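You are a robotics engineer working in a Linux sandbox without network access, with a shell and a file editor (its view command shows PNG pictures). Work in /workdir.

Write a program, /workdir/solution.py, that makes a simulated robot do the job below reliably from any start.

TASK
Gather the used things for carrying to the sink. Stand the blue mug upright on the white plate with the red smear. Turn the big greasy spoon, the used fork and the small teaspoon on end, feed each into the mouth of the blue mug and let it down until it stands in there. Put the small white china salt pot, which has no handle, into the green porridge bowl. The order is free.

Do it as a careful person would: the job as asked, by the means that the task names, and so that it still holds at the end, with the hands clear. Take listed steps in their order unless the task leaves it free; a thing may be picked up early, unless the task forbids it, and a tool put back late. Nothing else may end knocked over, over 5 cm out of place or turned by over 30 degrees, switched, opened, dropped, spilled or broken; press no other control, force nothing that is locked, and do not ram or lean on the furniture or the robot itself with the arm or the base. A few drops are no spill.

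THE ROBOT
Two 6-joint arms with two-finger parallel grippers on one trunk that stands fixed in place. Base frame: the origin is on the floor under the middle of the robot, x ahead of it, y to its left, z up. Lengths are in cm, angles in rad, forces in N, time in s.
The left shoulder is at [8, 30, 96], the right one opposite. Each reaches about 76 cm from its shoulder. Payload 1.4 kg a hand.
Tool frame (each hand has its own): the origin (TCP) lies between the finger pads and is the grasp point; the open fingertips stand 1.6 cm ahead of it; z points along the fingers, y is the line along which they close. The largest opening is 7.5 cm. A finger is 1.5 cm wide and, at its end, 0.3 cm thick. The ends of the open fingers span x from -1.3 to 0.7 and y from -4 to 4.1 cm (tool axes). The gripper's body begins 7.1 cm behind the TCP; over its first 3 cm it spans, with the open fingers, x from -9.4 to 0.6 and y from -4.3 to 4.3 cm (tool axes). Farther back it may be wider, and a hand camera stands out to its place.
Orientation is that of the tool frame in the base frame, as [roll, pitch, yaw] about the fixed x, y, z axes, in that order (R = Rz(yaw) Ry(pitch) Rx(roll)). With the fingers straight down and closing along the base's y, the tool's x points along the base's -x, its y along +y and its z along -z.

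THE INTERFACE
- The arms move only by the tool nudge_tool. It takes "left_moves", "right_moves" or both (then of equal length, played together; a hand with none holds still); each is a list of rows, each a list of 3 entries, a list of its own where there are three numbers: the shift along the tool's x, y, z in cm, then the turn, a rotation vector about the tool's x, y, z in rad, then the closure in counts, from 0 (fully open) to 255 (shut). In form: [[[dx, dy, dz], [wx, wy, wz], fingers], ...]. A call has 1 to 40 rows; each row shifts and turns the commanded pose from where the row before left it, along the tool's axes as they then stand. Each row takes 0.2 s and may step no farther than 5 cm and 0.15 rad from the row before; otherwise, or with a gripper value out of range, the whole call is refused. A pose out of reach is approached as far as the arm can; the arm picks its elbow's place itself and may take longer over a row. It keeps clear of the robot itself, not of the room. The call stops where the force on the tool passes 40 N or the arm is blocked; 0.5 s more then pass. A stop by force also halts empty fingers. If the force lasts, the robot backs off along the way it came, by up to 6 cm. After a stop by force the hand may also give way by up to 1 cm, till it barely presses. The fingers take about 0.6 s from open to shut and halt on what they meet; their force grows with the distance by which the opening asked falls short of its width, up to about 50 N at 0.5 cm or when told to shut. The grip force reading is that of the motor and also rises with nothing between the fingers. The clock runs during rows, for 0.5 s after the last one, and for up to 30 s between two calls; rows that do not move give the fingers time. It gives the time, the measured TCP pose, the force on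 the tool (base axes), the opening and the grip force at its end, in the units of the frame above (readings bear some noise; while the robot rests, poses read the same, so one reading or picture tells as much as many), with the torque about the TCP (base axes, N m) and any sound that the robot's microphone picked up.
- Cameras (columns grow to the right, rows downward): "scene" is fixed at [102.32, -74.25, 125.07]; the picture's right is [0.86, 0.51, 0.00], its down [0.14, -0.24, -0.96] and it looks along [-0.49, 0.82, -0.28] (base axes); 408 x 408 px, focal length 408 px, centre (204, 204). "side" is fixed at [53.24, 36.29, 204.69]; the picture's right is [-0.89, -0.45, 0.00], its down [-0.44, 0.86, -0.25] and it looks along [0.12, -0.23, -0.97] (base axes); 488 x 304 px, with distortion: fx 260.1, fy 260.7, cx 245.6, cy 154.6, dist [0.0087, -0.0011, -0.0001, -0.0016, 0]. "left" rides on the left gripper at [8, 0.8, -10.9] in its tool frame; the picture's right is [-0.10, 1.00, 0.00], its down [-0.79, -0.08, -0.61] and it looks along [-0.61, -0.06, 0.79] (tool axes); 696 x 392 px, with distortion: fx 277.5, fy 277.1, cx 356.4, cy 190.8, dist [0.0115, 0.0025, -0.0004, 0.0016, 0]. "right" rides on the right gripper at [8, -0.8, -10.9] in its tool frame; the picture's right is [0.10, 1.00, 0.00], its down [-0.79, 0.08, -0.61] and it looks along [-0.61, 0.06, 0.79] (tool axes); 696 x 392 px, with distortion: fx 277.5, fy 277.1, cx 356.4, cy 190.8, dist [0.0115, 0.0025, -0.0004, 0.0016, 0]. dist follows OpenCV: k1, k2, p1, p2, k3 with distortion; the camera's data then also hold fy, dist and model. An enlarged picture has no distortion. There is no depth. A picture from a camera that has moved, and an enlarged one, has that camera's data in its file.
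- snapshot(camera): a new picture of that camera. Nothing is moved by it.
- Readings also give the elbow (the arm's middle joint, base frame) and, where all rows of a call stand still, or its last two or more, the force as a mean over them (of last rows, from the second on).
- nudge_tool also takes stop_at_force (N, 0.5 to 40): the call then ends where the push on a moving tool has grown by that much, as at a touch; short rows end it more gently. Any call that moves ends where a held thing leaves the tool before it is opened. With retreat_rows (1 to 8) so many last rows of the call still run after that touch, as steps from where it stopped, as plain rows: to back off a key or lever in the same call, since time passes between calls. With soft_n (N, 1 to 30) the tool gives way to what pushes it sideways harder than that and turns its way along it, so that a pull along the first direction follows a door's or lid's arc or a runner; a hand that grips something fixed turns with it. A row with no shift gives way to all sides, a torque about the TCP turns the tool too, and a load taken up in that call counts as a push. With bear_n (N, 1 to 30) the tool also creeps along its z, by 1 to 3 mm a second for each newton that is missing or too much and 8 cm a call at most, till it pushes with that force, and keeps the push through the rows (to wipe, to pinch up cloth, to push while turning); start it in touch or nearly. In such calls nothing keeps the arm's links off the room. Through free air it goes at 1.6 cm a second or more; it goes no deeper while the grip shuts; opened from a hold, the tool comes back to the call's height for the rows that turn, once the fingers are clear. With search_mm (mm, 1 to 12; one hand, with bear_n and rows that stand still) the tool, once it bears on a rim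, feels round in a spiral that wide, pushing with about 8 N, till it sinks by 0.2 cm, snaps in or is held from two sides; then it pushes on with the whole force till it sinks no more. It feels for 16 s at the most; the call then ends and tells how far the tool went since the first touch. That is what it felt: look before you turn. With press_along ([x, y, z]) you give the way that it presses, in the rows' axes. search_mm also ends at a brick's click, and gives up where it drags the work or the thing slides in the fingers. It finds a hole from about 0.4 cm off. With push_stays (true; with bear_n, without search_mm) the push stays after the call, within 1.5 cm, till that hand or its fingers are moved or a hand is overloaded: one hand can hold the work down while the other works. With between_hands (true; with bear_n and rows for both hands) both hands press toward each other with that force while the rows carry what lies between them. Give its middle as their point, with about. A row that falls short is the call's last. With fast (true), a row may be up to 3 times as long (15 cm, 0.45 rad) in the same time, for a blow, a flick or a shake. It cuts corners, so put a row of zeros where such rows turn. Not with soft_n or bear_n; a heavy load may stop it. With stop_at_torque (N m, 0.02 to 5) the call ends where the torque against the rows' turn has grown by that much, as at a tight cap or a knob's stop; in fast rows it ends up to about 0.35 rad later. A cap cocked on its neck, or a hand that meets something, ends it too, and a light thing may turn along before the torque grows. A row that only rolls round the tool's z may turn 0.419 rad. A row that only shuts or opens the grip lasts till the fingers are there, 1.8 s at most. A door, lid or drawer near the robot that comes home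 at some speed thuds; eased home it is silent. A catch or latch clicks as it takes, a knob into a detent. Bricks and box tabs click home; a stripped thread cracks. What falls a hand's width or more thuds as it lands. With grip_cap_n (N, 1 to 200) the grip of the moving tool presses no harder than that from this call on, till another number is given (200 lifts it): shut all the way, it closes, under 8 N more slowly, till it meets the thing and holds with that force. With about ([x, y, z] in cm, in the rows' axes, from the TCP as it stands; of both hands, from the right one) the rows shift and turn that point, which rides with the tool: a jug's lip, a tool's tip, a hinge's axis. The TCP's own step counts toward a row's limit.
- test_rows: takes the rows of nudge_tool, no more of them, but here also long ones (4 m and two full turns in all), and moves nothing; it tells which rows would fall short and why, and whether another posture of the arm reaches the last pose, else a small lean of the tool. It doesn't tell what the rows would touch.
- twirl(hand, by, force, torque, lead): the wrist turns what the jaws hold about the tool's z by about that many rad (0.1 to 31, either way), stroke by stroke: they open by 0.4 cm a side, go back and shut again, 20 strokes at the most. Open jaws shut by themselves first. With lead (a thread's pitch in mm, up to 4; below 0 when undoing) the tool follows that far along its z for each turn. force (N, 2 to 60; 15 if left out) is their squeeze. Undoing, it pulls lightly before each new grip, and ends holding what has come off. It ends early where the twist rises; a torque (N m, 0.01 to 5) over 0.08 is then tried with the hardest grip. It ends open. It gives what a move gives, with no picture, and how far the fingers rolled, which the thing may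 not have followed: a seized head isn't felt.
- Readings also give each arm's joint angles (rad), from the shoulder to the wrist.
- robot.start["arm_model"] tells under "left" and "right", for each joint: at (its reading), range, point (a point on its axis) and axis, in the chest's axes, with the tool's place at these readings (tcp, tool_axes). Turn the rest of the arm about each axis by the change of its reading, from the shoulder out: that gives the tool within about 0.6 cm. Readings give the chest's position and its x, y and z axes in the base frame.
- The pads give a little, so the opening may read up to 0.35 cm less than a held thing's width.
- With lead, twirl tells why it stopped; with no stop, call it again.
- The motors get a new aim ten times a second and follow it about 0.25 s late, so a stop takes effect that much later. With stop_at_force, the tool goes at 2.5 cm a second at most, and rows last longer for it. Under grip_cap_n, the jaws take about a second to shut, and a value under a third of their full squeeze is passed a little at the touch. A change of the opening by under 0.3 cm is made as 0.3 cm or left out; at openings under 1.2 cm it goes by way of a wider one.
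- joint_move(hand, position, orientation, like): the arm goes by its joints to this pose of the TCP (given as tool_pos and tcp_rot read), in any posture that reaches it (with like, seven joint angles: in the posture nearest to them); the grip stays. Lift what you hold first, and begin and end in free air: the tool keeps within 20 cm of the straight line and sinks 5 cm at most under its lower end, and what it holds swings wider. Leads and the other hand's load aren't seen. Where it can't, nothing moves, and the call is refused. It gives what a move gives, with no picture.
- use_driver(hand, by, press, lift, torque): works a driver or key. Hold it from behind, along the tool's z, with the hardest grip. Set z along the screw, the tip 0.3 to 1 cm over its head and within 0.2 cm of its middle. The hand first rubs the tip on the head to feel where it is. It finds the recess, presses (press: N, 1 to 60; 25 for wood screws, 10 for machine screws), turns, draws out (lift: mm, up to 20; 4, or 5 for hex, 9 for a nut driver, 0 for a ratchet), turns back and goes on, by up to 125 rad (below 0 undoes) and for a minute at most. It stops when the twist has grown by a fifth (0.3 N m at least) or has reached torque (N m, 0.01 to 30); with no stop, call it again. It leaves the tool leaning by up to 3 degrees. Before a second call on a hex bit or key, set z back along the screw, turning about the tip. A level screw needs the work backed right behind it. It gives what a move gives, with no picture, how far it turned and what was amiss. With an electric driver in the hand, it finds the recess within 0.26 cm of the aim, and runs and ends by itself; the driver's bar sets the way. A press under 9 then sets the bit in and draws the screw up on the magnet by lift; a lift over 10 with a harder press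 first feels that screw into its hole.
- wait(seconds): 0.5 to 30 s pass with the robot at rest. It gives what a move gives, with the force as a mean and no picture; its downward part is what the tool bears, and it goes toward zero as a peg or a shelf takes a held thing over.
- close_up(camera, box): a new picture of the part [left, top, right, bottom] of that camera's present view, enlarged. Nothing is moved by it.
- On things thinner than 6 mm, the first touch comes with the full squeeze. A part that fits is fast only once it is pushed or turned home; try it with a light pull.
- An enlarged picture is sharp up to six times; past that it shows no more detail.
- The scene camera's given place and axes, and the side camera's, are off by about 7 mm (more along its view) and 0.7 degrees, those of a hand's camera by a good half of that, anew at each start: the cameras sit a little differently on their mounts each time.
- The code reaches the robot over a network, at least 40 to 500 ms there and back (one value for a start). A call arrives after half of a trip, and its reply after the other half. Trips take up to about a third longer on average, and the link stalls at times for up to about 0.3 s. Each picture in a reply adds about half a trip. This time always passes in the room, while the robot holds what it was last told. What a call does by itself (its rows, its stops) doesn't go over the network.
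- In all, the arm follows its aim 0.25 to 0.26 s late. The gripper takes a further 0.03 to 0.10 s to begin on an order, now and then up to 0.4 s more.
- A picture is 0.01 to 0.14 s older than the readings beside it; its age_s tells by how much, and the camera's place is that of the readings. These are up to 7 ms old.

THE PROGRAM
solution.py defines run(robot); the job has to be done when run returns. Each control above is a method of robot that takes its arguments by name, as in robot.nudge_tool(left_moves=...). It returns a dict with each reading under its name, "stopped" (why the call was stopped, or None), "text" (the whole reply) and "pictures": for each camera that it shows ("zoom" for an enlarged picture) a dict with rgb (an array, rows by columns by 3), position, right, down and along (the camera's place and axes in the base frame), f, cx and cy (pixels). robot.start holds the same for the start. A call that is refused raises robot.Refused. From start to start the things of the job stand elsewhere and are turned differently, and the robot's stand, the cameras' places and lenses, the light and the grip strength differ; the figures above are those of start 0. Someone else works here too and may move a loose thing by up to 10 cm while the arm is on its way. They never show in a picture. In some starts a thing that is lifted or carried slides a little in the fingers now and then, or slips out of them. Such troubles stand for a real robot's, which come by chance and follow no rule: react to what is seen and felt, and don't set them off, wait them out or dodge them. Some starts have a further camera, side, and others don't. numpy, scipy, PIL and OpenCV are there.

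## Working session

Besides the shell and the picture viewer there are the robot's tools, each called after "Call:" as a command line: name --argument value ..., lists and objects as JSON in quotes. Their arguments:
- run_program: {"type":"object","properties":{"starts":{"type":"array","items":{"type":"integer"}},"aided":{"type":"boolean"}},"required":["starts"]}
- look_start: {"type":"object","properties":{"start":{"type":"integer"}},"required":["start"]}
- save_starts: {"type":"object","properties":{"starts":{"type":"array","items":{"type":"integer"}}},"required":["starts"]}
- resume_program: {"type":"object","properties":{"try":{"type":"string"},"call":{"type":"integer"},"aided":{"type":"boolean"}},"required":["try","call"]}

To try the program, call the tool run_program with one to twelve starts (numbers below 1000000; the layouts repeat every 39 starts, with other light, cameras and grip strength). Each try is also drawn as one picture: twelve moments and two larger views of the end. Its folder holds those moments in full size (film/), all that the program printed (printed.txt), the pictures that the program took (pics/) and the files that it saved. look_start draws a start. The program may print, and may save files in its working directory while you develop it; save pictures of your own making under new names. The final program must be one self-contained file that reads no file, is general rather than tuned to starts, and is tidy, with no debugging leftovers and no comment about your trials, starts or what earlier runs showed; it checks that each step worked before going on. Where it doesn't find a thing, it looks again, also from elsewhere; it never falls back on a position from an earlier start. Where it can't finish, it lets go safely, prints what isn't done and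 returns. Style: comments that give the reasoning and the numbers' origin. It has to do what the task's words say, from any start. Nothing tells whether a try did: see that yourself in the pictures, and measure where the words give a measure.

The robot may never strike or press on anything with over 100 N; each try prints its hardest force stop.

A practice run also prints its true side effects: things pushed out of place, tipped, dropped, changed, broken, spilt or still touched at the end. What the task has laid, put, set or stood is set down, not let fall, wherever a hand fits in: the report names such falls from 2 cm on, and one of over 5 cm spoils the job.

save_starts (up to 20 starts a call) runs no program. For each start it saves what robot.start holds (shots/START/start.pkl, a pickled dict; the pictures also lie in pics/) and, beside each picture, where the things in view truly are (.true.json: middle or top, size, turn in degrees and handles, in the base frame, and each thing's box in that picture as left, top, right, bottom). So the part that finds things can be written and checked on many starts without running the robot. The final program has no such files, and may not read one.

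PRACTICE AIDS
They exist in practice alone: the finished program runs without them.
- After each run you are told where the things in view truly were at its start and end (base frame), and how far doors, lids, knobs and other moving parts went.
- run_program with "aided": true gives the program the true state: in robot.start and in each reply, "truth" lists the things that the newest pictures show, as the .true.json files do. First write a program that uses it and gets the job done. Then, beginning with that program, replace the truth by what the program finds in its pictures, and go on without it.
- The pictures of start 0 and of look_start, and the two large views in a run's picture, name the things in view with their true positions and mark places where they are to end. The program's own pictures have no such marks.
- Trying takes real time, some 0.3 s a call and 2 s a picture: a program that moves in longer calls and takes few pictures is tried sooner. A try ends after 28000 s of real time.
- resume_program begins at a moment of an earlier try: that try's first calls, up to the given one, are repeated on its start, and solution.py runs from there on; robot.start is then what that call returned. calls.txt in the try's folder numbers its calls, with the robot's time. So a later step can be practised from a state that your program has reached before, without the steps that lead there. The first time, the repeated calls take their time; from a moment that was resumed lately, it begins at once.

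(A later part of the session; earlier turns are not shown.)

```bash
cd /workdir; ls; wc -l parts/*.py; cat parts/10_geometry.py parts/20_arm.py
```

```text
dev
parts
pics
runs
shots
solution.py
start0
  142 parts/10_geometry.py
  235 parts/20_arm.py
  295 parts/30_view.py
  277 parts/40_things.py
   81 parts/50_plan.py
  240 parts/60_world.py
   86 parts/70_holds.py
  143 parts/80_job.py
 1499 total
"""Gathers the used things: mug onto the plate, cutlery into the mug, salt pot into the bowl.

Lengths are in cm, angles in rad, forces in N. The sizes of the hand and of the things were
measured in enlarged pictures.
"""
import cv2
import numpy as np
from scipy import fft, ndimage
from scipy.optimize import least_squares
from scipy.sparse.csgraph import dijkstra
from scipy.spatial import ConvexHull
from scipy.spatial.transform import Rotation

COUNTER = 90.0  # Height of the worktop. Touch, not this figure, ends each way down.
UP = np.array([0.0, 0.0, 1.0])
RANDOM = np.random.default_rng(1)


class Setback(Exception):
    """A step did not work out; looking again and trying anew may cure it."""


# --------------------------------------------------------------------------------------------
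# Geometry. Poses and points may carry leading axes, so that many are handled at once.
# --------------------------------------------------------------------------------------------

def rot(axis, angle):
    """Rotation matrices about the x (0), y (1) or z (2) axis."""
    angle = np.asarray(angle, float)
    j, k = (axis + 1) % 3, (axis + 2) % 3
    R = np.zeros(angle.shape + (3, 3))
    R[..., axis, axis] = 1
    R[..., j, j] = R[..., k, k] = np.cos(angle)
    R[..., k, j], R[..., j, k] = np.sin(angle), -np.sin(angle)
    return R


def vec(*parts):
    return np.stack(np.broadcast_arrays(*parts), -1).astype(float)


def norm(v):
    return np.sqrt((v * v).sum(-1))


def bearing(v):
    return np.arctan2(v[..., 1], v[..., 0])


def wrap(angle):
    return (angle + np.pi) % (2 * np.pi) - np.pi


def circle(radius, z=0.0, count=36):
    angle = np.linspace(0, 2 * np.pi, count + 1)
    return vec(radius * np.cos(angle), radius * np.sin(angle), z)


def grid(*axes):
    """All combinations of the given values, one array for each axis."""
    return [a.ravel() for a in np.meshgrid(*axes, indexing="ij")]


def subdivide(line, step):
    """Evenly spaced points along a polyline."""
    line = np.asarray(line, float)
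    run = np.r_[0, np.cumsum(norm(np.diff(line, axis=0)))]
    at = np.linspace(0, run[-1], int(run[-1] / step) + 2)
    return vec(*[np.interp(at, run, column) for column in line.T])


def segments(*lines):
    """The pieces of some polylines, as pairs of points."""
    return np.concatenate([np.stack([line[:-1], line[1:]], 1) for line in lines])


class Pose:
    def __init__(self, p=(0, 0, 0), R=np.eye(3)):
        p, R = np.asarray(p, float), np.asarray(R, float)
        shape = np.broadcast_shapes(p.shape[:-1], R.shape[:-2])
        self.p, self.R = np.broadcast_to(p, shape + (3,)), np.broadcast_to(R, shape + (3, 3))

    @staticmethod
    def of(v):
        """From a shift and a rotation vector."""
        return Pose(v[..., :3], Rotation.from_rotvec(v[..., 3:]).as_matrix())

    def __mul__(self, other):
        return Pose(self.p + (self.R @ other.p[..., None])[..., 0], self.R @ other.R)

    def __call__(self, points):
        return points @ np.swapaxes(self.R, -1, -2) + self.p[..., None, :]

    def __getitem__(self, index):
        return Pose(self.p[index], self.R[index])

    def inv(self):
        back = np.swapaxes(self.R, -1, -2)
        return Pose(-(back @ self.p[..., None])[..., 0], back)

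    def shifted(self, by):
        return Pose(self.p + by, self.R)

    def turn(self):
        return Rotation.from_matrix(np.array(self.R)).as_rotvec()

    def towards(self, goal, share):
        """Poses on the straight way to another one."""
        share = np.asarray(share)[..., None]
        turn = Rotation.from_rotvec(share * (self.inv() * goal).turn()).as_matrix()
        return Pose(self.p + share * (goal.p - self.p), self.R @ turn)

    @property
    def yaw(self):
        return bearing(self.R[..., 0])

    @property
    def tilt(self):
        return np.arccos(np.clip(self.R[..., 2, 2], -1, 1))


def standing(xy, z=COUNTER, yaw=0.0):
    xy = np.asarray(xy)
    return Pose(vec(xy[..., 0], xy[..., 1], z), rot(2, yaw))


def pointing(yaw, tilt):
    """Tool axes with level jaws, the fingers raised from straight down toward a bearing."""
    return rot(2, yaw) @ rot(1, np.pi - np.asarray(tilt))


def carry_balls(pose, balls):
    """Balls are rows of x, y, z, radius. They stand in for bodies in tests of clearance."""
    centres = pose(balls[:, :3])
    radii = np.broadcast_to(balls[:, 3:], centres.shape[:-1] + (1,))
    return np.concatenate([centres, radii], -1)


def ball_distance(points, balls):
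    squares = ((points ** 2).sum(-1)[..., None] - 2 * points @ balls[:, :3].T
               + (balls[:, :3] ** 2).sum(-1))
    return (np.sqrt(np.maximum(squares, 0)) - balls[:, 3]).min(-1)


# --------------------------------------------------------------------------------------------
# The arms
# --------------------------------------------------------------------------------------------

# Link sizes and joint ranges are those of robot.start["arm_model"], without its idle joint.
SHOULDER_OUT, UPPER_ARM, FOREARM, WRIST, FOREARM_BEND = 2.0, 26.4, 25.23, 7.4, 0.24
WRIST_TO_TCP = np.array([4.4, 0.0, 16.63])
JOINT_LOW = np.array([-2.58, -1.535, 0.035, -1.535, 0.035, -2.059])
JOINT_HIGH = np.array([3.01, 2.059, 3.054, 1.535, 3.106, 2.059])
# Friction leaves each joint about half a degree behind its command. A little less than that
# is added in the direction of travel, so that a small correction does not overshoot.
FRICTION_LAG = np.radians([0.2, 0.45, 0.45, 0.4, 0.35, 0.28])
FULL_GAP = 7.5

# One finger (y counts from its pad) and the rest of the hand, as balls in the tool frame.
FINGER_TIP = np.array([[0.2, 0.15, 1.35, 0.3], [-0.8, 0.15, 1.35, 0.3], [0.2, 0.4, -0.3, 0.5],
                       [-1.9, 0.4, -0.3, 0.5], [0.2, 0.8, -2.2, 0.8], [-3.0, 0.7, -2.2, 0.8]])
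FINGER_ROOT = np.array([[-0.1, 1.2, -4.8, 1.3], [-3.0, 1.2, -4.8, 1.3], [-6.0, 1.0, -4.8, 1.2],
                        [-8.5, 0.8, -5.0, 1.0]])
HAND_BODY = np.array([[x, y, -7.9, 1.7] for x in (-0.9, -4.4, -8.2) for y in (-3.0, 0.0, 3.0)]
                     + [[-4.4, 0, z, 3.3] for z in (-11, -15, -19)]
                     + [[x, 0, -12.0, 0.9] for x in (1.5, 4.0, 6.0)]
                     + [[8.9, y, -11.8, 1.6] for y in (-1.0, 1.0)])
TIP_COUNT = 2 * len(FINGER_TIP)


def hand_balls(gap):
    """The hand at an opening; the first TIP_COUNT balls are the ends of the fingers."""
    return np.vstack([(part + [0, gap / 2, 0, 0]) * [1, side, 1, 1]
                      for part in (FINGER_TIP, FINGER_ROOT) for side in (1, -1)] + [HAND_BODY])


def picture_pose(picture):
    axes = np.stack([picture["right"], picture["down"], picture["along"]], 1)
    return Pose(picture["position"], Rotation.from_matrix(axes).as_matrix())


class Link:
    """The robot's controls, and its latest readings."""

    def __init__(self, robot):
        self.robot, self.readings = robot, robot.start

    def call(self, control, **arguments):
        try:
            reply = getattr(self.robot, control)(**arguments)
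        except self.robot.Refused as refusal:
            raise Setback(f"{control} was refused: {refusal}")
        if "t" in reply:
            self.readings = reply
        return reply


class Arm:
    """Kinematics and motion of one arm.

    "Read" poses are those that the motors report. The hand is truly up to several degrees off
    them, mostly by constant amounts; fk and ik allow for that once `error` has been fitted.
    """

    # Expected size of the errors: joint zeros, then shift and turn of the hand and of the base.
    ERROR_SIZE = np.r_[np.radians([0.4, 0.8, 1, 2.2, 1.8, 1.8]), 0.12, 0.1, 0.2, np.radians([0.5] * 3),
                       0.7, 0.4, 0.4, np.radians([0.5, 1, 0.1])]

    def __init__(self, link, name):
        self.link, self.name = link, name
        start = link.readings
        model = start["arm_model"][name]
        self.sign = np.sign(model["axis"][0][2])  # The two arms mirror each other.
        self.base = np.add(start["chest position"], model["point"][0][:2] + model["point"][1][2:])
        self.given_mount = self.read_pose.inv() * picture_pose(start["pictures"][name])
        self.mount = self.given_mount
        self.set_error(np.zeros(18))
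        self.heading = np.zeros(6)  # The way each joint last moved.
        self.closure = 0
        self.load = None  # The thing in the jaws, and its pose in the tool frame.
        self.grasp = None

    def set_error(self, error):
        self.error, self.twist = error, Pose.of(error[6:12])
        self.stand = Pose(self.base) * Pose.of(error[12:]) * Pose(-self.base)

    def reading(self, what):
        return self.link.readings[f"{self.name}_{what}"]

    @property
    def read_pose(self):
        turn = Rotation.from_euler("xyz", self.reading("tcp_rot"))
        return Pose(self.reading("tool_pos"), turn.as_matrix())

    @property
    def joints(self):
        return self.read_ik(self.read_pose)[0]

    @property
    def pose(self):
        return self.fk(self.joints)

    @property
    def gap(self):
        return self.reading("finger_gap")

    def chain(self, q):
        """Shoulder, elbow, the wrist's pitch joint and its centre, and the axes before the roll."""
        yaw = self.sign * q[..., 0]
        out = vec(np.cos(yaw), np.sin(yaw), 0)
        pitch = q[..., 1:4].sum(-1)
        points = [self.base + SHOULDER_OUT * out]
        for length, angle in ((UPPER_ARM, q[..., 1]),
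                              (FOREARM, q[..., 1] + q[..., 2] - FOREARM_BEND), (WRIST, pitch)):
            angle = np.asarray(angle)[..., None]
            points.append(points[-1] + length * (np.sin(angle) * out + np.cos(angle) * UP))
        return points, rot(2, yaw) @ rot(1, pitch) @ rot(0, self.sign * (q[..., 4] - np.pi / 2))

    def read_fk(self, q):
        points, R = self.chain(q)
        R = R @ rot(2, self.sign * q[..., 5])
        return Pose(points[-1] + R @ WRIST_TO_TCP, R)

    def read_ik(self, pose, offset=0.0):
        """Joint angles, and their least distance from a limit (below 0: out of reach)."""
        wrist = pose.p - pose.R @ WRIST_TO_TCP - self.base
        yaw = bearing(wrist)
        R = rot(2, -yaw) @ pose.R
        pitch = wrap(np.arctan2(R[..., 0, 2], R[..., 2, 2]) - 2) + 2
        out = norm(wrist[..., :2]) - SHOULDER_OUT - WRIST * np.sin(pitch)
        up = wrist[..., 2] - WRIST * np.cos(pitch)
        cosine = (out ** 2 + up ** 2 - UPPER_ARM ** 2 - FOREARM ** 2) / (2 * UPPER_ARM * FOREARM)
        bend = np.arccos(np.clip(cosine, -1, 1))
        shoulder = np.arctan2(out, up) - np.arctan2(FOREARM * np.sin(bend),
                                                    UPPER_ARM + FOREARM * np.cos(bend))
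        elbow = bend + FOREARM_BEND
        q = vec(self.sign * yaw, shoulder, elbow, pitch - shoulder - elbow,
                np.pi / 2 - self.sign * np.arcsin(np.clip(R[..., 1, 2], -1, 1)),
                self.sign * np.arctan2(R[..., 1, 0], R[..., 1, 1])) - offset
        # Near full stretch the reach that is left counts, 1 cm of it about like 0.08 rad.
        return q, np.minimum(np.minimum(q - JOINT_LOW, JOINT_HIGH - q).min(-1), 1 - cosine)

    def fk(self, q):
        return self.stand * self.read_fk(q + self.error[:6]) * self.twist

    def ik(self, pose):
        return self.read_ik(self.stand.inv() * pose * self.twist.inv(), self.error[:6])

    def camera_pose(self, given):
        return self.fk(self.read_ik(given * self.given_mount.inv())[0]) * self.mount

    def balls(self, q, gap):
        """Hand, wrist motor, forearm and, as the last three balls, upper arm in the base frame."""
        (shoulder, elbow, pitch, centre), R = self.chain(q + self.error[:6])
        links = [centre - 6 * R[..., 0], pitch]
        links += [elbow + share * (pitch - elbow) for share in (0, 0.25, 0.5, 0.75)]
        links += [shoulder + share * (elbow - shoulder) for share in (0.25, 0.5, 0.75)]
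        links = self.stand(np.stack(links, -2))
        links = np.concatenate([links, np.full(links.shape[:-1] + (1,), 4.3)], -1)
        return np.concatenate([carry_balls(self.fk(q), hand_balls(gap)), links], -2)

    def send(self, rows, **options):
        reply = self.link.call("nudge_tool", **{f"{self.name}_moves": rows}, **options)
        if reply["stopped"]:
            self.heading = np.zeros(6)
            raise Setback(f"the {self.name} arm was stopped: {reply['stopped']}")

    def follow(self, path, speed=3.5, **options):
        """Goes along a path of joint angles, at `speed` cm a row, easing in and out."""
        path = subdivide(np.vstack([self.joints, path]), 0.01)
        poses = self.read_fk(path)
        steps = poses[:-1].inv() * poses[1:]
        # A turn counts by a lever of 26 cm: 3.5 cm a row then keep it under the 0.15 rad allowed.
        effort = np.r_[0, np.cumsum(np.maximum(norm(steps.p), 26 * norm(steps.turn())))] / speed
        calls = int(effort[-1] / 35) + 1
        for call in range(calls):
            count = int(np.ceil(effort[-1] / calls))
            count += 2 if count > 2 else 0
            pace = np.minimum(np.minimum(np.arange(count), np.arange(count)[::-1]) + 1, 3)
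            at = effort[-1] * (call + np.cumsum(pace) / max(pace.sum(), 1)) / calls
            last = self.joints
            commands = [last + FRICTION_LAG * self.heading]
            for q in vec(*[np.interp(at, effort, column) for column in path.T]):
                self.heading = np.clip(self.heading + (q - last) / 0.0015, -1, 1)
                commands.append(q + FRICTION_LAG * self.heading)
                last = q
            poses = self.read_fk(np.array(commands + commands[-1:]))
            steps = poses[:-1].inv() * poses[1:]
            turns = steps.turn()
            turns *= np.minimum(1, 0.149 / np.maximum(norm(turns), 1e-9))[:, None]
            self.send([[p.tolist(), w.tolist(), self.closure] for p, w in zip(steps.p, turns)],
                      **options)

    def glide(self, goal, speed=1.5, **options):
        """Moves the tool along a straight line."""
        q, margin = self.ik(self.pose.towards(goal, np.linspace(0.05, 1, 20)))
        if margin.min() < -0.04:
            raise Setback(f"the {self.name} arm cannot reach along its way")
        self.follow(q, speed, **options)

    def settle(self, goal):
        """Corrects what friction and sag leave, till the readings show the hand at its goal."""
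        for _ in range(4):
            off = self.pose.inv() * goal
            if norm(off.p) < 0.15 and norm(off.turn()) < 0.012:
                break
            # A joint that is nearly there is left alone, or it would only jump to the other side.
            q = self.ik(goal)[0]
            self.follow(np.where(np.abs(q - self.joints) > 0.0015, q, self.joints), 1.0)

    def still(self, gap):
        self.closure = int(np.clip(round(255 * (1 - gap / FULL_GAP)), 0, 255))
        return [[0, 0, 0], [0, 0, 0], self.closure]

    def open_to(self, gap):
        self.send([self.still(gap), self.still(gap)])

    def touch_down(self, force, distance, then=()):
        """Sinks till it bears on something some way below, then moves the jaws to the given gaps."""
        rows = [[[0, 0, 0], [0, 0, 0], self.closure]] * int(4 + distance / 0.3)  # 1.6 cm/s in free air.
        self.send(rows + [self.still(gap) for gap in then], bear_n=force,
                  press_along=(-UP @ self.pose.R).tolist())
        self.heading = np.zeros(6)


class FixedCamera:
    ERROR_SIZE = np.r_[0.5, 0.5, 0.9, np.radians([0.5] * 3)]  # As given for their mounts.

    def __init__(self, name, picture):
        self.name, self.error = name, np.zeros(6)
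        self.overview = View(self, picture)

    def set_error(self, error):
        self.error = error

    def camera_pose(self, given):
        return given * Pose.of(self.error)
```

```bash
cd /workdir; cat parts/30_view.py parts/40_things.py
```

```text
# --------------------------------------------------------------------------------------------
# Pictures, and fitting outlines to them
# --------------------------------------------------------------------------------------------

def blur(image, sigma):
    return cv2.GaussianBlur(image, (0, 0), sigma)


def sample(image, uv):
    """Image values at any points; zero outside."""
    flat = np.asarray(uv, np.float32).reshape(-1, 2)
    table = np.pad(flat, ((0, 256 - len(flat) % 256), (0, 0))).reshape(-1, 256, 2)
    values = cv2.remap(image, table, None, cv2.INTER_LINEAR).reshape((-1,) + image.shape[2:])
    return values[:len(flat)].reshape(uv.shape[:-1] + image.shape[2:])


def slopes(image):
    return cv2.Sobel(image, -1, 1, 0, scale=0.125), cv2.Sobel(image, -1, 0, 1, scale=0.125)


def edge_field(image):
    """Sharp edges as strength (0 to 1) times cos and sin of twice their direction.

    Steel mirrors whatever is around it, so only its outline is dependable. The stone's
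    speckles and its glare are soft: their slope survives a blur, and is taken off. What is
    left of them points every way and so averages to nothing along an outline.
    """
    image = 16 * np.sqrt(image.astype(np.float32))  # Evens out contrast in light and shade.
    gx, gy = slopes(blur(image, 0.6))
    field = np.dstack([(gy * gy - gx * gx).mean(2), -2 * (gx * gy).mean(2)])
    fine = np.sqrt(norm(field)) + 1e-3
    gx, gy = slopes(blur(image, 2.0))
    sharp = np.maximum(fine - 1.2 * np.sqrt((gx * gx + gy * gy).mean(2)), 0)
    grain = 1.5 + 2 * np.percentile(sharp[::3, ::3], 70)
    return field * (sharp ** 2 / (sharp ** 2 + grain ** 2) / fine ** 2)[..., None]


def tint(rgb, name):
    """Whether colours are of a kind. The limits are wide, as each camera has its own cast."""
    r, g, b = np.moveaxis(rgb.astype(np.float32), -1, 0)
    top, low = np.maximum(np.maximum(r, g), b), np.minimum(np.minimum(r, g), b)
    if name == "blue":
        return (b > 1.8 * r + 10) & (b > 1.25 * g)
    if name == "green":
        return (g > 1.45 * r + 6) & (g > 1.08 * b)
    if name == "yellow":
        return (np.minimum(r, g) > 1.5 * b + 15) & (g > 0.75 * r)
    if name == "red":
        return (r > 1.08 * g) & (r > 1.05 * b) & (g > 50)
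    if name == "vivid":
        return (top > 80) & (top > 1.6 * low)
    return (top > 85) & (top < 1.55 * low)  # White china, in light or shade.


class View:
    """A picture, undistorted, and how deep one can see at each pixel before the robot is in the way."""

    def __init__(self, source, picture):
        self.source, self.given, self.rgb = source, picture_pose(picture), picture["rgb"]
        self.focal = np.array([picture["f"], picture.get("fy", picture["f"])])
        self.centre = np.array([picture["cx"], picture["cy"]]) - 0.5
        self.depth = np.full(self.rgb.shape[:2], 1000, np.float32)
        if "dist" in picture:
            lens = np.r_[np.c_[np.diag(self.focal), self.centre], [[0, 0, 1]]]
            self.rgb, self.depth = (cv2.undistort(image, lens, np.array(picture["dist"], float))
                                    for image in (self.rgb, self.depth))
        self.depth = cv2.erode(self.depth, np.ones((7, 7)), borderValue=0)
        self.vessels = {}  # Where china stood when the picture was taken; it hides things too.
        self.fields = {}
        self.locate()

    @property
    def free(self):
        return (self.depth > 500).astype(np.uint8)

    def locate(self):
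        self.pose = self.source.camera_pose(self.given)

    def project(self, points):
        local = (points - self.pose.p) @ self.pose.R
        uv = local[..., :2] / np.maximum(local[..., 2:], 0.5) * self.focal + self.centre
        return np.where(local[..., 2:] > 0.5, uv, -1e4)

    def rays(self, uv):
        flat = (uv - self.centre) / self.focal
        return vec(flat[..., 0], flat[..., 1], 1)

    def on_level(self, uv, z):
        rays = self.rays(uv) @ self.pose.R.T
        return self.pose.p + rays * (z - self.pose.p[2]) / np.minimum(rays[..., 2:], -1e-3)

    def scale(self, point):
        """Pixels to the centimetre at a point."""
        return self.focal[0] / np.maximum((point - self.pose.p) @ self.pose.R[:, 2], 0.5)

    def sees(self, points):
        return sample(self.depth, self.project(points)) > np.maximum((points - self.pose.p) @ self.pose.R[:, 2], 1)

    def shows(self, thing, points):
        """Like `sees`, but minds the walls of vessels other than the thing itself."""
        way = self.pose.p - points
        rays = points[:, None] + way[:, None] * np.minimum(np.arange(0, 45, 0.7) / norm(way)[:, None], 1)[..., None]
        seen = self.sees(points)
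        for vessel, pose in self.vessels.items():
            if vessel is not thing:
                seen &= ~vessel.crossed_by(pose.inv()(rays))
        return seen

    def hide_hull(self, points, pad):
        uv = np.clip(self.project(points), -1e4, 1e4)
        if uv.min() > -1e4:
            hull = cv2.convexHull(uv.round().astype(np.int32))
            cv2.fillConvexPoly(self.depth, hull, 0)
            cv2.polylines(self.depth, [hull], True, 0, 2 * pad)

    def hide_balls(self, balls):
        drawn, scales = np.full_like(self.depth, 1000), self.scale(balls[:, :3])
        for k in np.argsort(scales):
            uv, size = self.project(balls[k, :3]), scales[k] * balls[k, 3]
            if np.abs(uv).max() < 3000 and size < 400:
                cv2.circle(drawn, uv.round().astype(int).tolist(), int(1.15 * size), self.focal[0] / scales[k], -1)
        self.depth = np.minimum(self.depth, drawn)

    def field(self, level):
        """The edge field, widened about twofold at each level for a wider capture."""
        if level not in self.fields:
            if level == 0:
                self.fields[0] = edge_field(self.rgb) * (self.depth > 0)[..., None]
            else:
                self.fields[level] = blur(self.field(0), 0.7 * 2 ** level) * 1.7 ** level
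        return self.fields[level]

    def support(self, outline, poses, reach=0.0):
        """How well each piece of an outline lies on an edge, for each of the poses."""
        ends = self.project(poses(outline.reshape(-1, 3))).astype(np.float32)
        first, second = ends[..., 0::2, :], ends[..., 1::2, :]
        dx, dy = np.moveaxis(second - first, -1, 0)
        pixels = reach * self.scale(poses.p.reshape(-1, 3)[0])
        field = sample(self.field(int(np.clip(np.log2(pixels + 1e-3), 0, 4))), (first + second) / 2)
        return (field[..., 0] * (dx * dx - dy * dy) + field[..., 1] * 2 * dx * dy) / (
            dx * dx + dy * dy + 1e-6)


def fit_outline(shape, pose, views, spread, frame=None, finest=0.05):
    """Moves a shape till its outline lies on the views' edges. Gives the pose and its score.

    `spread` says how far to search: three shifts and three turns in `frame`, which is the
    shape's own if not given. Each round tries a cloud of poses on edges that are widened to
    match, then halves the cloud. Where the views leave a choice, the smaller move wins.
    """
    spread, frame = np.asarray(spread, float), frame or pose
    lever = np.r_[1, 1, 1, [shape.size + norm(pose.p - frame.p)] * 3]
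    count = min(50 * 2 ** np.count_nonzero(spread), 1000)
    move, reach = np.zeros(6), (spread * lever).max()
    while True:
        moves = move + RANDOM.uniform(-1, 1, (count, 6)) * np.minimum(spread, reach / lever)
        moves[0] = move
        poses = frame * Pose.of(moves) * (frame.inv() * pose)
        scores = score_outline(shape, poses, views, reach / 4)
        best = (scores - 0.015 * norm(moves / (spread + 1e-9)) ** 2).argmax()
        move, reach = moves[best], 0.55 * reach
        if reach < finest:
            return poses[best], score_outline(shape, poses[[best]], views, finest / 2)[0]


def score_outline(shape, poses, views, reach=0.0):
    """Mean support over all that the views show of a shape near the first of the poses.

    Views with more detail count for more, and too little in sight counts against it.
    """
    total, weight = np.zeros(len(poses.p)), 0.0
    for view in views:
        if np.abs(view.project(poses.p[0]) - view.centre).max() > 400 + shape.size * view.scale(poses.p[0]):
            continue
        outline = shape.outline(poses[0].inv()(view.pose.p[None])[0])
        seen = view.shows(shape, poses[0](outline.mean(1)))
        if seen.mean() > 0.15:
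            trust = min(view.scale(poses.p[0]) / 10, 1.5) ** 2 / len(seen)
            total += trust * view.support(outline[seen], poses, reach).sum(-1)
            weight += trust * seen.sum()
    return total / max(weight, 0.4)


# --------------------------------------------------------------------------------------------
# Calibration on the stone's speckles
# --------------------------------------------------------------------------------------------

MAP_SCALE = 4  # Cells to the centimetre; a speckle is about 1 cm wide.
MAP_CORNER = np.array([-5.0, -110.0])  # The map holds all that the arms can reach.
MAP = np.dstack([np.mgrid[0:100 * MAP_SCALE, 0:220 * MAP_SCALE].transpose(1, 2, 0) / MAP_SCALE
                 + MAP_CORNER, np.full((100 * MAP_SCALE, 220 * MAP_SCALE), COUNTER)])


def map_cell(points):
    """Column and row in the map."""
    return (points[..., 1::-1] - MAP_CORNER[::-1]) * MAP_SCALE


class Sheet:
    """Views from one place, laid flat on the worktop's plane and reduced to speckle contrast."""

    def __init__(self, views):
        self.view, self.pose = views[0], views[0].pose
        grey, self.valid = np.zeros(MAP.shape[:2], np.float32), np.zeros(MAP.shape[:2], bool)
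        away = norm(MAP - self.pose.p)
        for view in views:
            uv = view.project(MAP)
            # Speckles need about 2.5 px/cm along the direction in which they are foreshortened.
            good = view.sees(MAP) & (
                view.scale(MAP) * (self.pose.p[2] - COUNTER) > 2.5 * away)
            flat = sample(blur(np.sqrt(view.rgb.mean(2, dtype=np.float32)), 1.0), uv)
            grey[good], self.valid = flat[good], self.valid | good
        inside = self.valid.astype(np.float32)
        band = blur(grey, 0.8) / (blur(inside, 0.8) + 1e-3) - blur(grey, 4) / (blur(inside, 4) + 1e-3)
        band *= inside
        self.contrast = band / np.sqrt(blur(band * band, 6) + 0.02)


def match_sheets(a, b, reach):
    """Spots of the stone that both sheets show, as rays of their cameras; None if too few."""
    half, reach = 9, int(reach * MAP_SCALE)  # Patches of 4.5 cm hold a dozen speckles.
    both = cv2.erode((a.valid & b.valid).astype(np.uint8), np.ones((2 * half + 1,) * 2))
    edge = half + reach
    cells = np.argwhere(both[edge:-edge:7, edge:-edge:7]) * 7 + edge
    found = []
    for i, j in cells[RANDOM.permutation(len(cells))[:350]]:
        fit = cv2.matchTemplate(b.contrast[i - edge:i + edge + 1, j - edge:j + edge + 1],
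                                a.contrast[i - half:i + half + 1, j - half:j + half + 1],
                                cv2.TM_CCOEFF_NORMED)
        k, m = np.unravel_index(fit.argmax(), fit.shape)
        if fit[k, m] > 0.6 and 0 < min(k, m) and max(k, m) < 2 * reach:
            around = np.array([fit[k - 1:k + 2, m], fit[k, m - 1:m + 2]])
            curve = around @ [-1, 2, -1]
            if curve.min() > 0.03:  # A straight edge fits anywhere along itself.
                peak = [k - reach, m - reach] + (around[:, 2] - around[:, 0]) / (2 * curve)
                found.append([MAP[i, j, :2], MAP[i, j, :2] + peak / MAP_SCALE])
    if len(found) < 20:
        return None
    found = np.array(found)
    agree = cv2.findHomography(found[:, 0], found[:, 1], cv2.RANSAC, 0.25)[1]
    if agree is None or agree.sum() < max(20, 0.25 * len(found)):
        return None
    found = standing(found[agree[:, 0] > 0][:40]).p
    return [(sheet.view, sheet.pose.inv()(found[:, side])) for side, sheet in enumerate((a, b))]


def calibrate(groups):
    """Fits the errors of arms and cameras so that all views agree about the stone.

    Each group holds the views from one place. The first round has to catch errors of several
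    degrees; the later ones match more exactly, on sheets that are by then nearly aligned.
    Gives the matched spots, which are sure to be bare worktop.
    """
    sources = list({group[0].source.name: group[0].source for group in groups}.values())
    sizes = np.concatenate([source.ERROR_SIZE for source in sources])
    cuts = np.cumsum([len(source.ERROR_SIZE) for source in sources])[:-1]

    def spots(errors):
        for source, error in zip(sources, np.split(errors * sizes, cuts)):
            source.set_error(error)
        for group in groups:
            group[0].locate()
        sides = []
        for side in zip(*matches):
            eyes = np.concatenate([np.broadcast_to(v.pose.p, rays.shape) for v, rays in side])
            ways = np.concatenate([rays @ v.pose.R.T for v, rays in side])
            sides.append(eyes + ways * (COUNTER - eyes[:, 2:]) / ways[:, 2:])
        return sides

    def misfit(errors):
        # The model is good to some 0.1 cm, and spots of one pair of views err together,
        # hence the larger unit. The root softens wrong matches.
        first, second = spots(errors)
        off = (first - second)[:, :2] / 0.35
        return np.r_[(off / (1 + norm(off)[:, None] ** 2) ** 0.25).ravel(), errors]

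    errors = np.concatenate([source.error for source in sources]) / sizes
    for reach in (6.0, 3.0, 1.0):
        sheets = [Sheet(group) for group in groups]
        coarse = np.array([sheet.valid[::8, ::8].ravel() for sheet in sheets], np.float32)
        overlap = coarse @ coarse.T - np.diag(coarse.sum(1))
        pairs = {(max(i, j), min(i, j)) for i, row in enumerate(overlap)
                 for j in np.argsort(-row)[:5] if row[j] > 40}
        matches = [match_sheets(sheets[i], sheets[j], reach) for i, j in sorted(pairs)]
        matches = [match for match in matches if match]
        if len(matches) < 3:
            raise Setback("the cameras cannot be matched on the worktop")
        errors = least_squares(misfit, errors, max_nfev=12).x
        stone = spots(errors)
        for group in groups:
            for view in group:
                view.locate()
    return stone[0][norm(stone[0] - stone[1]) < 0.3]


# --------------------------------------------------------------------------------------------
# The things, and finding them
# --------------------------------------------------------------------------------------------

class Vessel:
    """A round piece of china. Its origin is under its middle; a handle points along x."""

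    def __init__(self, name, profile, wall, floor, colour, handle=False):
        self.name, self.profile, self.colour = name, np.array(profile, float), colour
        self.wall, self.floor = wall, floor
        self.radius, self.size = self.profile[:, 0].max(), self.profile.max()
        self.lip, self.height = self.profile[-1]
        self.hull = np.vstack([circle(r, z, 16) for r, z in profile])
        self.bar = np.zeros((0, 3))
        if handle:
            self.bar = subdivide([[4.5, 0, 8.1], [5.9, 0, 7.7], [7.0, 0, 6.2], [7.2, 0, 4.8],
                                  [6.8, 0, 3.2], [5.7, 0, 2.0], [4.5, 0, 1.6]], 1.0)
        rings = np.vstack([circle(r - 0.8, max(z, 0.8), 12)[1:] for r, z in profile[::2]]
                          + [circle(self.lip - 0.8, self.height - 0.8, 12)[1:], self.bar])
        self.balls = np.c_[rings, np.full(len(rings), 0.8)]
        # Distances from the china, tabled by radius and height in steps of 0.1 cm.
        shell = subdivide([[0, floor], [np.interp(floor, *self.profile.T[::-1]), floor]], 0.05)
        shell = np.vstack([shell, subdivide(profile, 0.05), subdivide(self.profile - [wall, 0], 0.05)])
        table = np.ones((200, 300), bool)
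        table[(shell[:, 1] * 10).round().astype(int) + 50, (shell[:, 0] * 10).round().astype(int)] = False
        self.table = ndimage.distance_transform_edt(table) / 10

    def distance(self, points):
        rows, columns = (points[..., 2] * 10 + 50.5).astype(int), (norm(points[..., :2]) * 10 + 0.5).astype(int)
        distance = self.table[np.clip(rows, 0, 199), np.minimum(columns, 299)]
        if len(self.bar):
            distance = np.minimum(distance, ball_distance(points, self.balls[-len(self.bar):]))
        return distance

    def crossed_by(self, lines):
        """Whether lines of closely spaced points pass through the wall."""
        z = lines[..., 2]
        inside = norm(lines[..., :2]) < np.interp(z, *self.profile.T[::-1])
        return ((inside[:, 1:] != inside[:, :-1]) & (z[:, 1:] < self.height) & (z[:, 1:] > 0)).any(1)

    def outline(self, eye):
        """Rim and silhouette as seen from a point."""
        towards = rot(2, bearing(eye)).T
        rim = circle(self.lip, self.height - 0.1)
        if self.colour == "white" and self.wall:  # White on white: only the far lip shows.
            rim = rim[7:30]
        lines = [rim]
        if self.wall:
            inner = circle(self.lip - self.wall, self.height - 0.05)
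            lines += [inner[:9], inner[28:]]
            r, z = subdivide(self.profile, 0.7).T
            grazing = (r - np.gradient(r, z) * (z - eye[2])) / max(norm(eye[:2]), 0.1)
            angle = np.arccos(np.where(np.abs(grazing) < 1, grazing, np.nan))
            lines += [vec(r * np.cos(angle), side * r * np.sin(angle), z) for side in (1, -1)]
        pieces = segments(*lines)
        return pieces[np.isfinite(pieces).all((1, 2))] @ towards

    def colour_marks(self):
        """Rings of points, the way they face (outward, upward), a colour, and if it is wanted."""
        around = (circle(self.radius + 1.5, 0, 8), (0.6, 0.8), self.colour, False)
        if not self.wall:
            return [(circle(0.85 * self.lip, self.height - 0.3, 8), (0, 1), "white", True),
                    (circle(1.8, self.floor, 4), (0, 1), "red", True), around]
        marks = [(circle(self.lip - self.wall - 0.1, self.height - 0.7, 8), (-0.95, 0.3), "white", True)]
        for z in (0.4 * self.height, 0.75 * self.height):
            low, r, high = np.interp([z - 0.5, z, z + 0.5], *self.profile.T[::-1])
            marks.append((circle(r, z, 8), (1, low - high), self.colour, True))
        return marks + [around]


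class Cutlery:
    """A spoon or fork lying on its back. Its origin is under its middle, its head along x."""

    THICKNESS = 0.24

    def __init__(self, name, profile, scale=1.0, tines=0.0):
        # The profile gives, from the handle's end on: distance, half the width, height.
        profile = np.array(profile) * scale
        self.name, self.length = name, profile[-1, 0]
        self.size = self.length / 2
        self.profile = profile - [self.size, 0, 0]
        edge = subdivide(self.profile, 0.6 * scale)
        self.edges = segments(edge, edge[::-1] * [1, -1, 1], np.array([edge[0] * [1, -1, 1], edge[0]]))
        if tines:
            tine = edge[edge[:, 0] > self.size - tines]
            self.edges = np.vstack([self.edges] + [segments(tine * [1, y, 1]) for y in (0.33, -0.33)])
        self.hull = np.vstack([edge, edge * [1, -1, 1]])
        edge = subdivide(self.profile, 0.9)
        centres = np.vstack([edge, edge * [1, -1, 1], edge[edge[:, 1] > 0.8] * [1, 0, 1]])
        self.balls = np.c_[centres, np.full(len(centres), 0.15)]

    def distance(self, points):
        return ball_distance(points, self.balls)

    def point(self, x):
        return vec(x, 0, np.interp(x, self.profile[:, 0], self.profile[:, 2]))

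    def outline(self, eye):
        """The near edge shows its lower side, the far edge its upper one."""
        near = np.tanh(self.edges[..., 1:2] * eye[1])
        return self.edges - near * np.sign(eye[2]) * self.THICKNESS / 2 * UP


class Fingers:
    """The edges of each open finger that its own camera sees: the pad's two, and the back's."""

    size = 4.0
    EDGES = ([[0.47, 3.78, 1.57], [-0.2, 3.78, 1.68], [-0.9, 3.77, 1.23], [-2.37, 3.74, -0.97], [-3.6, 3.75, -2.85]],
             [[0.51, 3.75, 1.35], [0.93, 3.75, -3.22], [1.18, 3.75, -5.89]],
             [[0.6, 4.01, 1.43], [0.6, 4.52, -1.3], [0.8, 5.33, -3.72], [1.0, 5.85, -5.56]])

    def outline(self, eye):
        return segments(*[subdivide(line, 0.2) * [1, side, 1] for line in self.EDGES for side in (1, -1)])


# Profiles give radius and height; `floor` is the height of the bottom inside.
MUG_PROFILE = [[3.3, 0], [3.75, 0.3], [3.88, 1.0], [3.88, 5.0], [3.88, 9.2], [3.85, 9.5]]
MUG = Vessel("blue mug", MUG_PROFILE, 0.38, 0.7, "blue", handle=True)
COFFEE = Vessel("yellow mug", MUG_PROFILE, 0.38, 0.7, "yellow", handle=True)
PLATE = Vessel("plate", [[6.0, 0], [9.92, 2.0]], 0, 0.9, "white")
BOWL = Vessel("green bowl", [[3.5, 0], [5.0, 1.2], [6.3, 2.8], [7.1, 4.6], [7.45, 6.8]], 0.35, 1.1, "green")
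POT = Vessel("salt pot", [[2.0, 0], [2.7, 0.3], [3.05, 0.9], [3.4, 2.6], [3.57, 4.0], [3.3, 5.5],
                          [2.65, 7.4]], 0.3, 0.5, "white")
SPOON_PROFILE = [[0, 0.25, 0.3], [0.3, 0.52, 0.27], [0.8, 0.62, 0.24], [2.2, 0.61, 0.2], [4.5, 0.56, 0.5],
                 [8.0, 0.42, 1.1], [11.5, 0.28, 1.65], [12.4, 0.33, 1.6], [12.9, 0.85, 1.45],
                 [13.6, 1.45, 1.35], [14.5, 1.83, 1.3], [15.6, 1.97, 1.3], [16.8, 1.8, 1.3],
                 [17.9, 1.3, 1.3], [18.6, 0.7, 1.3], [18.9, 0, 1.3]]
SPOON = Cutlery("big spoon", SPOON_PROFILE)
TEASPOON = Cutlery("teaspoon", SPOON_PROFILE, scale=14.0 / 18.9)
FORK = Cutlery("fork", [[0, 0.2, 0.3], [0.3, 0.48, 0.27], [0.8, 0.56, 0.24], [2.3, 0.55, 0.2],
                        [4.5, 0.5, 0.4], [8.0, 0.38, 0.9], [11.3, 0.25, 1.35], [12.0, 0.45, 1.25],
                        [13.0, 1.0, 0.95], [14.2, 1.25, 0.45], [15.3, 1.22, 0.2], [16.5, 1.18, 0.45],
                        [18.0, 1.1, 1.2], [19.5, 1.05, 2.1]], tines=5.0)
VESSELS, CUTLERY = (PLATE, MUG, BOWL, POT, COFFEE), (TEASPOON, FORK, SPOON)


def flat_spread(shift, turn=0.0):
    return [shift, shift, 0, 0, 0, turn]


def colour_score(thing, places, views):
    """The share of a vessel's marks that have the right colour, were it at each of the places."""
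    marks = thing.colour_marks()
    right, weight = np.zeros((2, len(marks), len(places)))
    for view in views:
        tints = {name: tint(view.rgb, name).astype(np.float32) for name in {m[2] for m in marks}}
        uv = view.project(places + UP * thing.height / 2)
        near, free = np.flatnonzero((np.abs(uv - view.centre) < 450).all(-1)), view.free
        for k, (ring, (out, up), name, wanted) in enumerate(marks):
            normals = out * ring[1:] * [1, 1, 0] / ring[0, 0] + up * UP
            points = places[near, None] + ring[1:]
            sight, uv = view.pose.p - points, view.project(points)
            facing = np.maximum((sight * normals).sum(-1) / norm(sight) - 0.1, 0) * sample(free, uv)
            has = sample(tints[name], uv)
            right[k, near] += (facing * (has if wanted else 1 - has)).sum(-1)
            weight[k, near] += facing.sum(-1)
    # Marks that are out of sight count as doubtful. One kind that is wrong spoils the whole.
    return np.exp(np.log((right + 0.15) / (weight + 0.5)).mean(0))


def handle_yaw(thing, pose, views):
    """The turn at which a mug's handle has its colour. Over the mug's own body it tells nothing."""
    yaws = np.radians(np.arange(0, 360, 4))
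    bars = standing(pose.p, pose.p[2], yaws)(thing.bar)
    votes = np.zeros(len(yaws))
    for view in views:
        body = np.zeros_like(view.free)
        corners = view.project(pose(thing.hull))
        if corners.min() > -1e4:
            cv2.fillConvexPoly(body, cv2.convexHull(corners.round().astype(np.int32)), 1)
            vote = (2 * tint(view.rgb, thing.colour) - 1.0) * view.free * (1 - body)
            votes += sample(vote.astype(np.float32), view.project(bars)).sum(-1)
    return yaws[ndimage.gaussian_filter1d(votes, 1.5, mode="wrap").argmax()]


def find_vessel(thing, views, places, level=COUNTER):
    """Colour names the likely places; the outline picks among them. Gives pose and score."""
    places = standing(places, level).p
    colours = colour_score(thing, places, views)
    best, best_score = Pose(places[colours.argmax()]), 0.0
    for _ in range(25):
        k = colours.argmax()
        if colours[k] < 0.3 or best_score > 0.55 * colours[k] ** 0.5:  # No outline scores more.
            break
        colours[norm(places - places[k]) < 3.5] = 0
        pose, score = fit_outline(thing, Pose(places[k]), views, flat_spread(2.2), finest=0.2)
        score *= colour_score(thing, pose.p[None], views)[0] ** 0.5
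        if score > best_score:
            best, best_score = pose, score
    return refit_vessel(thing, best, views)


def refit_vessel(thing, pose, views, shift=0.6):
    pose, score = fit_outline(thing, pose, views, flat_spread(shift))
    if len(thing.bar):
        pose = standing(pose.p, pose.p[2], handle_yaw(thing, pose, views))
    return pose, score * colour_score(thing, pose.p[None], views)[0] ** 0.5


def ground_edges(views):
    """The views' edges, laid on the map at the height of a handle."""
    total, weight = np.zeros(MAP.shape[:2], np.complex64), np.zeros(MAP.shape[:2], np.float32)
    coarse = MAP[::4, ::4] + 0.8 * UP
    for view in views:
        # Steep, close views count most: the pieces are not flat, and their edges are fine.
        steepness = (view.pose.p[2] - COUNTER) / norm(coarse - view.pose.p)
        trust = view.sees(coarse) * steepness ** 3 * np.minimum(view.scale(coarse) / 9, 1) ** 2
        trust = cv2.resize(trust.astype(np.float32), MAP.shape[1::-1])
        field = view.field(0)
        rows, columns = np.nonzero(norm(field) * view.free > 0.15)
        strength = field[rows, columns, 0] + 1j * field[rows, columns, 1]
        way = np.exp(0.5j * np.angle(strength))
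        spots = view.on_level(vec(columns, rows), COUNTER + 0.8)
        steps = view.on_level(vec(columns + way.real, rows + way.imag), COUNTER + 0.8) - spots
        cells = map_cell(spots).round().astype(int)
        inside = ((cells >= 0) & (cells < MAP.shape[1::-1])).all(1)
        drawn = np.zeros_like(total)
        np.add.at(drawn, (cells[inside, 1], cells[inside, 0]),
                  (np.abs(strength) * np.minimum(norm(steps), 0.3) * np.exp(2j * bearing(steps)))[inside])
        total += trust * drawn
        weight += trust
    return total / np.maximum(weight, 0.3)


def cutlery_candidates(thing, edges, allowed, count=8):
    """The places and turns at which a piece's outline fits the map of edges best."""
    rows, columns = (np.flatnonzero(allowed.any(axis)) for axis in (1, 0))
    window = np.s_[max(rows[0] - 60, 0):rows[-1] + 60, max(columns[0] - 60, 0):columns[-1] + 60]
    shape = [fft.next_fast_len(n) for n in edges[window].shape]
    smooth = ndimage.gaussian_filter(edges[window], 1.0)
    spectrum = fft.fft2(smooth / (np.abs(smooth) + 0.1), shape)  # Faint edges count nearly in full.
    # A line that runs on past the ends is the worktop's front or a joint, and counts against.
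    beyond = segments(*[subdivide([[way * (thing.size + 1), y, 0], [way * (thing.size + 5), y, 0]], 0.5)
                        for way in (1, -1) for y in (0.3, -0.3)])
    weights = np.r_[np.ones(len(thing.edges)), np.full(len(beyond), -0.7 * len(thing.edges) / len(beyond))]
    best, turn = np.zeros((2, *shape))
    for yaw in np.radians(np.arange(0, 180, 3)):
        pieces = np.vstack([thing.edges, beyond]) @ rot(2, yaw).T
        cells = (pieces.mean(1) * MAP_SCALE).round().astype(int)
        template = np.zeros(shape, np.complex64)
        np.add.at(template, (cells[:, 0], cells[:, 1]), weights * np.exp(-2j * bearing(pieces[:, 1] - pieces[:, 0])))
        # Mirroring the template through its middle turns the piece end for end.
        for angle, kernel in ((yaw + np.pi, fft.fft2(template)), (yaw, fft.fft2(template.conj()).conj())):
            response = fft.ifft2(spectrum * kernel).real
            turn[response > best] = angle
            best = np.maximum(best, response)
    places = MAP[window]
    best = best[:places.shape[0], :places.shape[1]] * allowed[window]
    found = []
    for _ in range(count):
        cell = np.unravel_index(best.argmax(), best.shape)
        found.append(standing(places[cell], COUNTER, turn[cell]))
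        best[norm(places - places[cell]) < 2.5] = 0
    return found


def overlap(thing, pose, other, other_pose):
    """Whether a piece of cutlery and another thing would be in the same place."""
    return np.mean(other.distance((other_pose.inv() * pose)(thing.hull)) < 0.7) > 0.3


def find_cutlery(things, views, allowed):
    """Pose and score of each piece that is found. Each spot goes to the piece that fits best."""
    edges = ground_edges(views)
    fits = []
    for thing in things:
        for guess in cutlery_candidates(thing, edges, allowed):
            for turn in (0, np.pi):  # The flat map does not tell head from handle for sure.
                start = standing(guess.p, COUNTER, guess.yaw + turn)
                fits.append((thing, *fit_outline(thing, start, views, [1.6, 0.6, 0, 0, 0, 0.06], finest=0.15)))
    found = {}
    for thing, pose, score in sorted(fits, key=lambda fit: -fit[2]):
        if thing not in found and not any(overlap(thing, pose, other, fit[0]) for other, fit in found.items()):
            found[thing] = fit_outline(thing, pose, views, flat_spread(0.4, 0.04))
    return found
```

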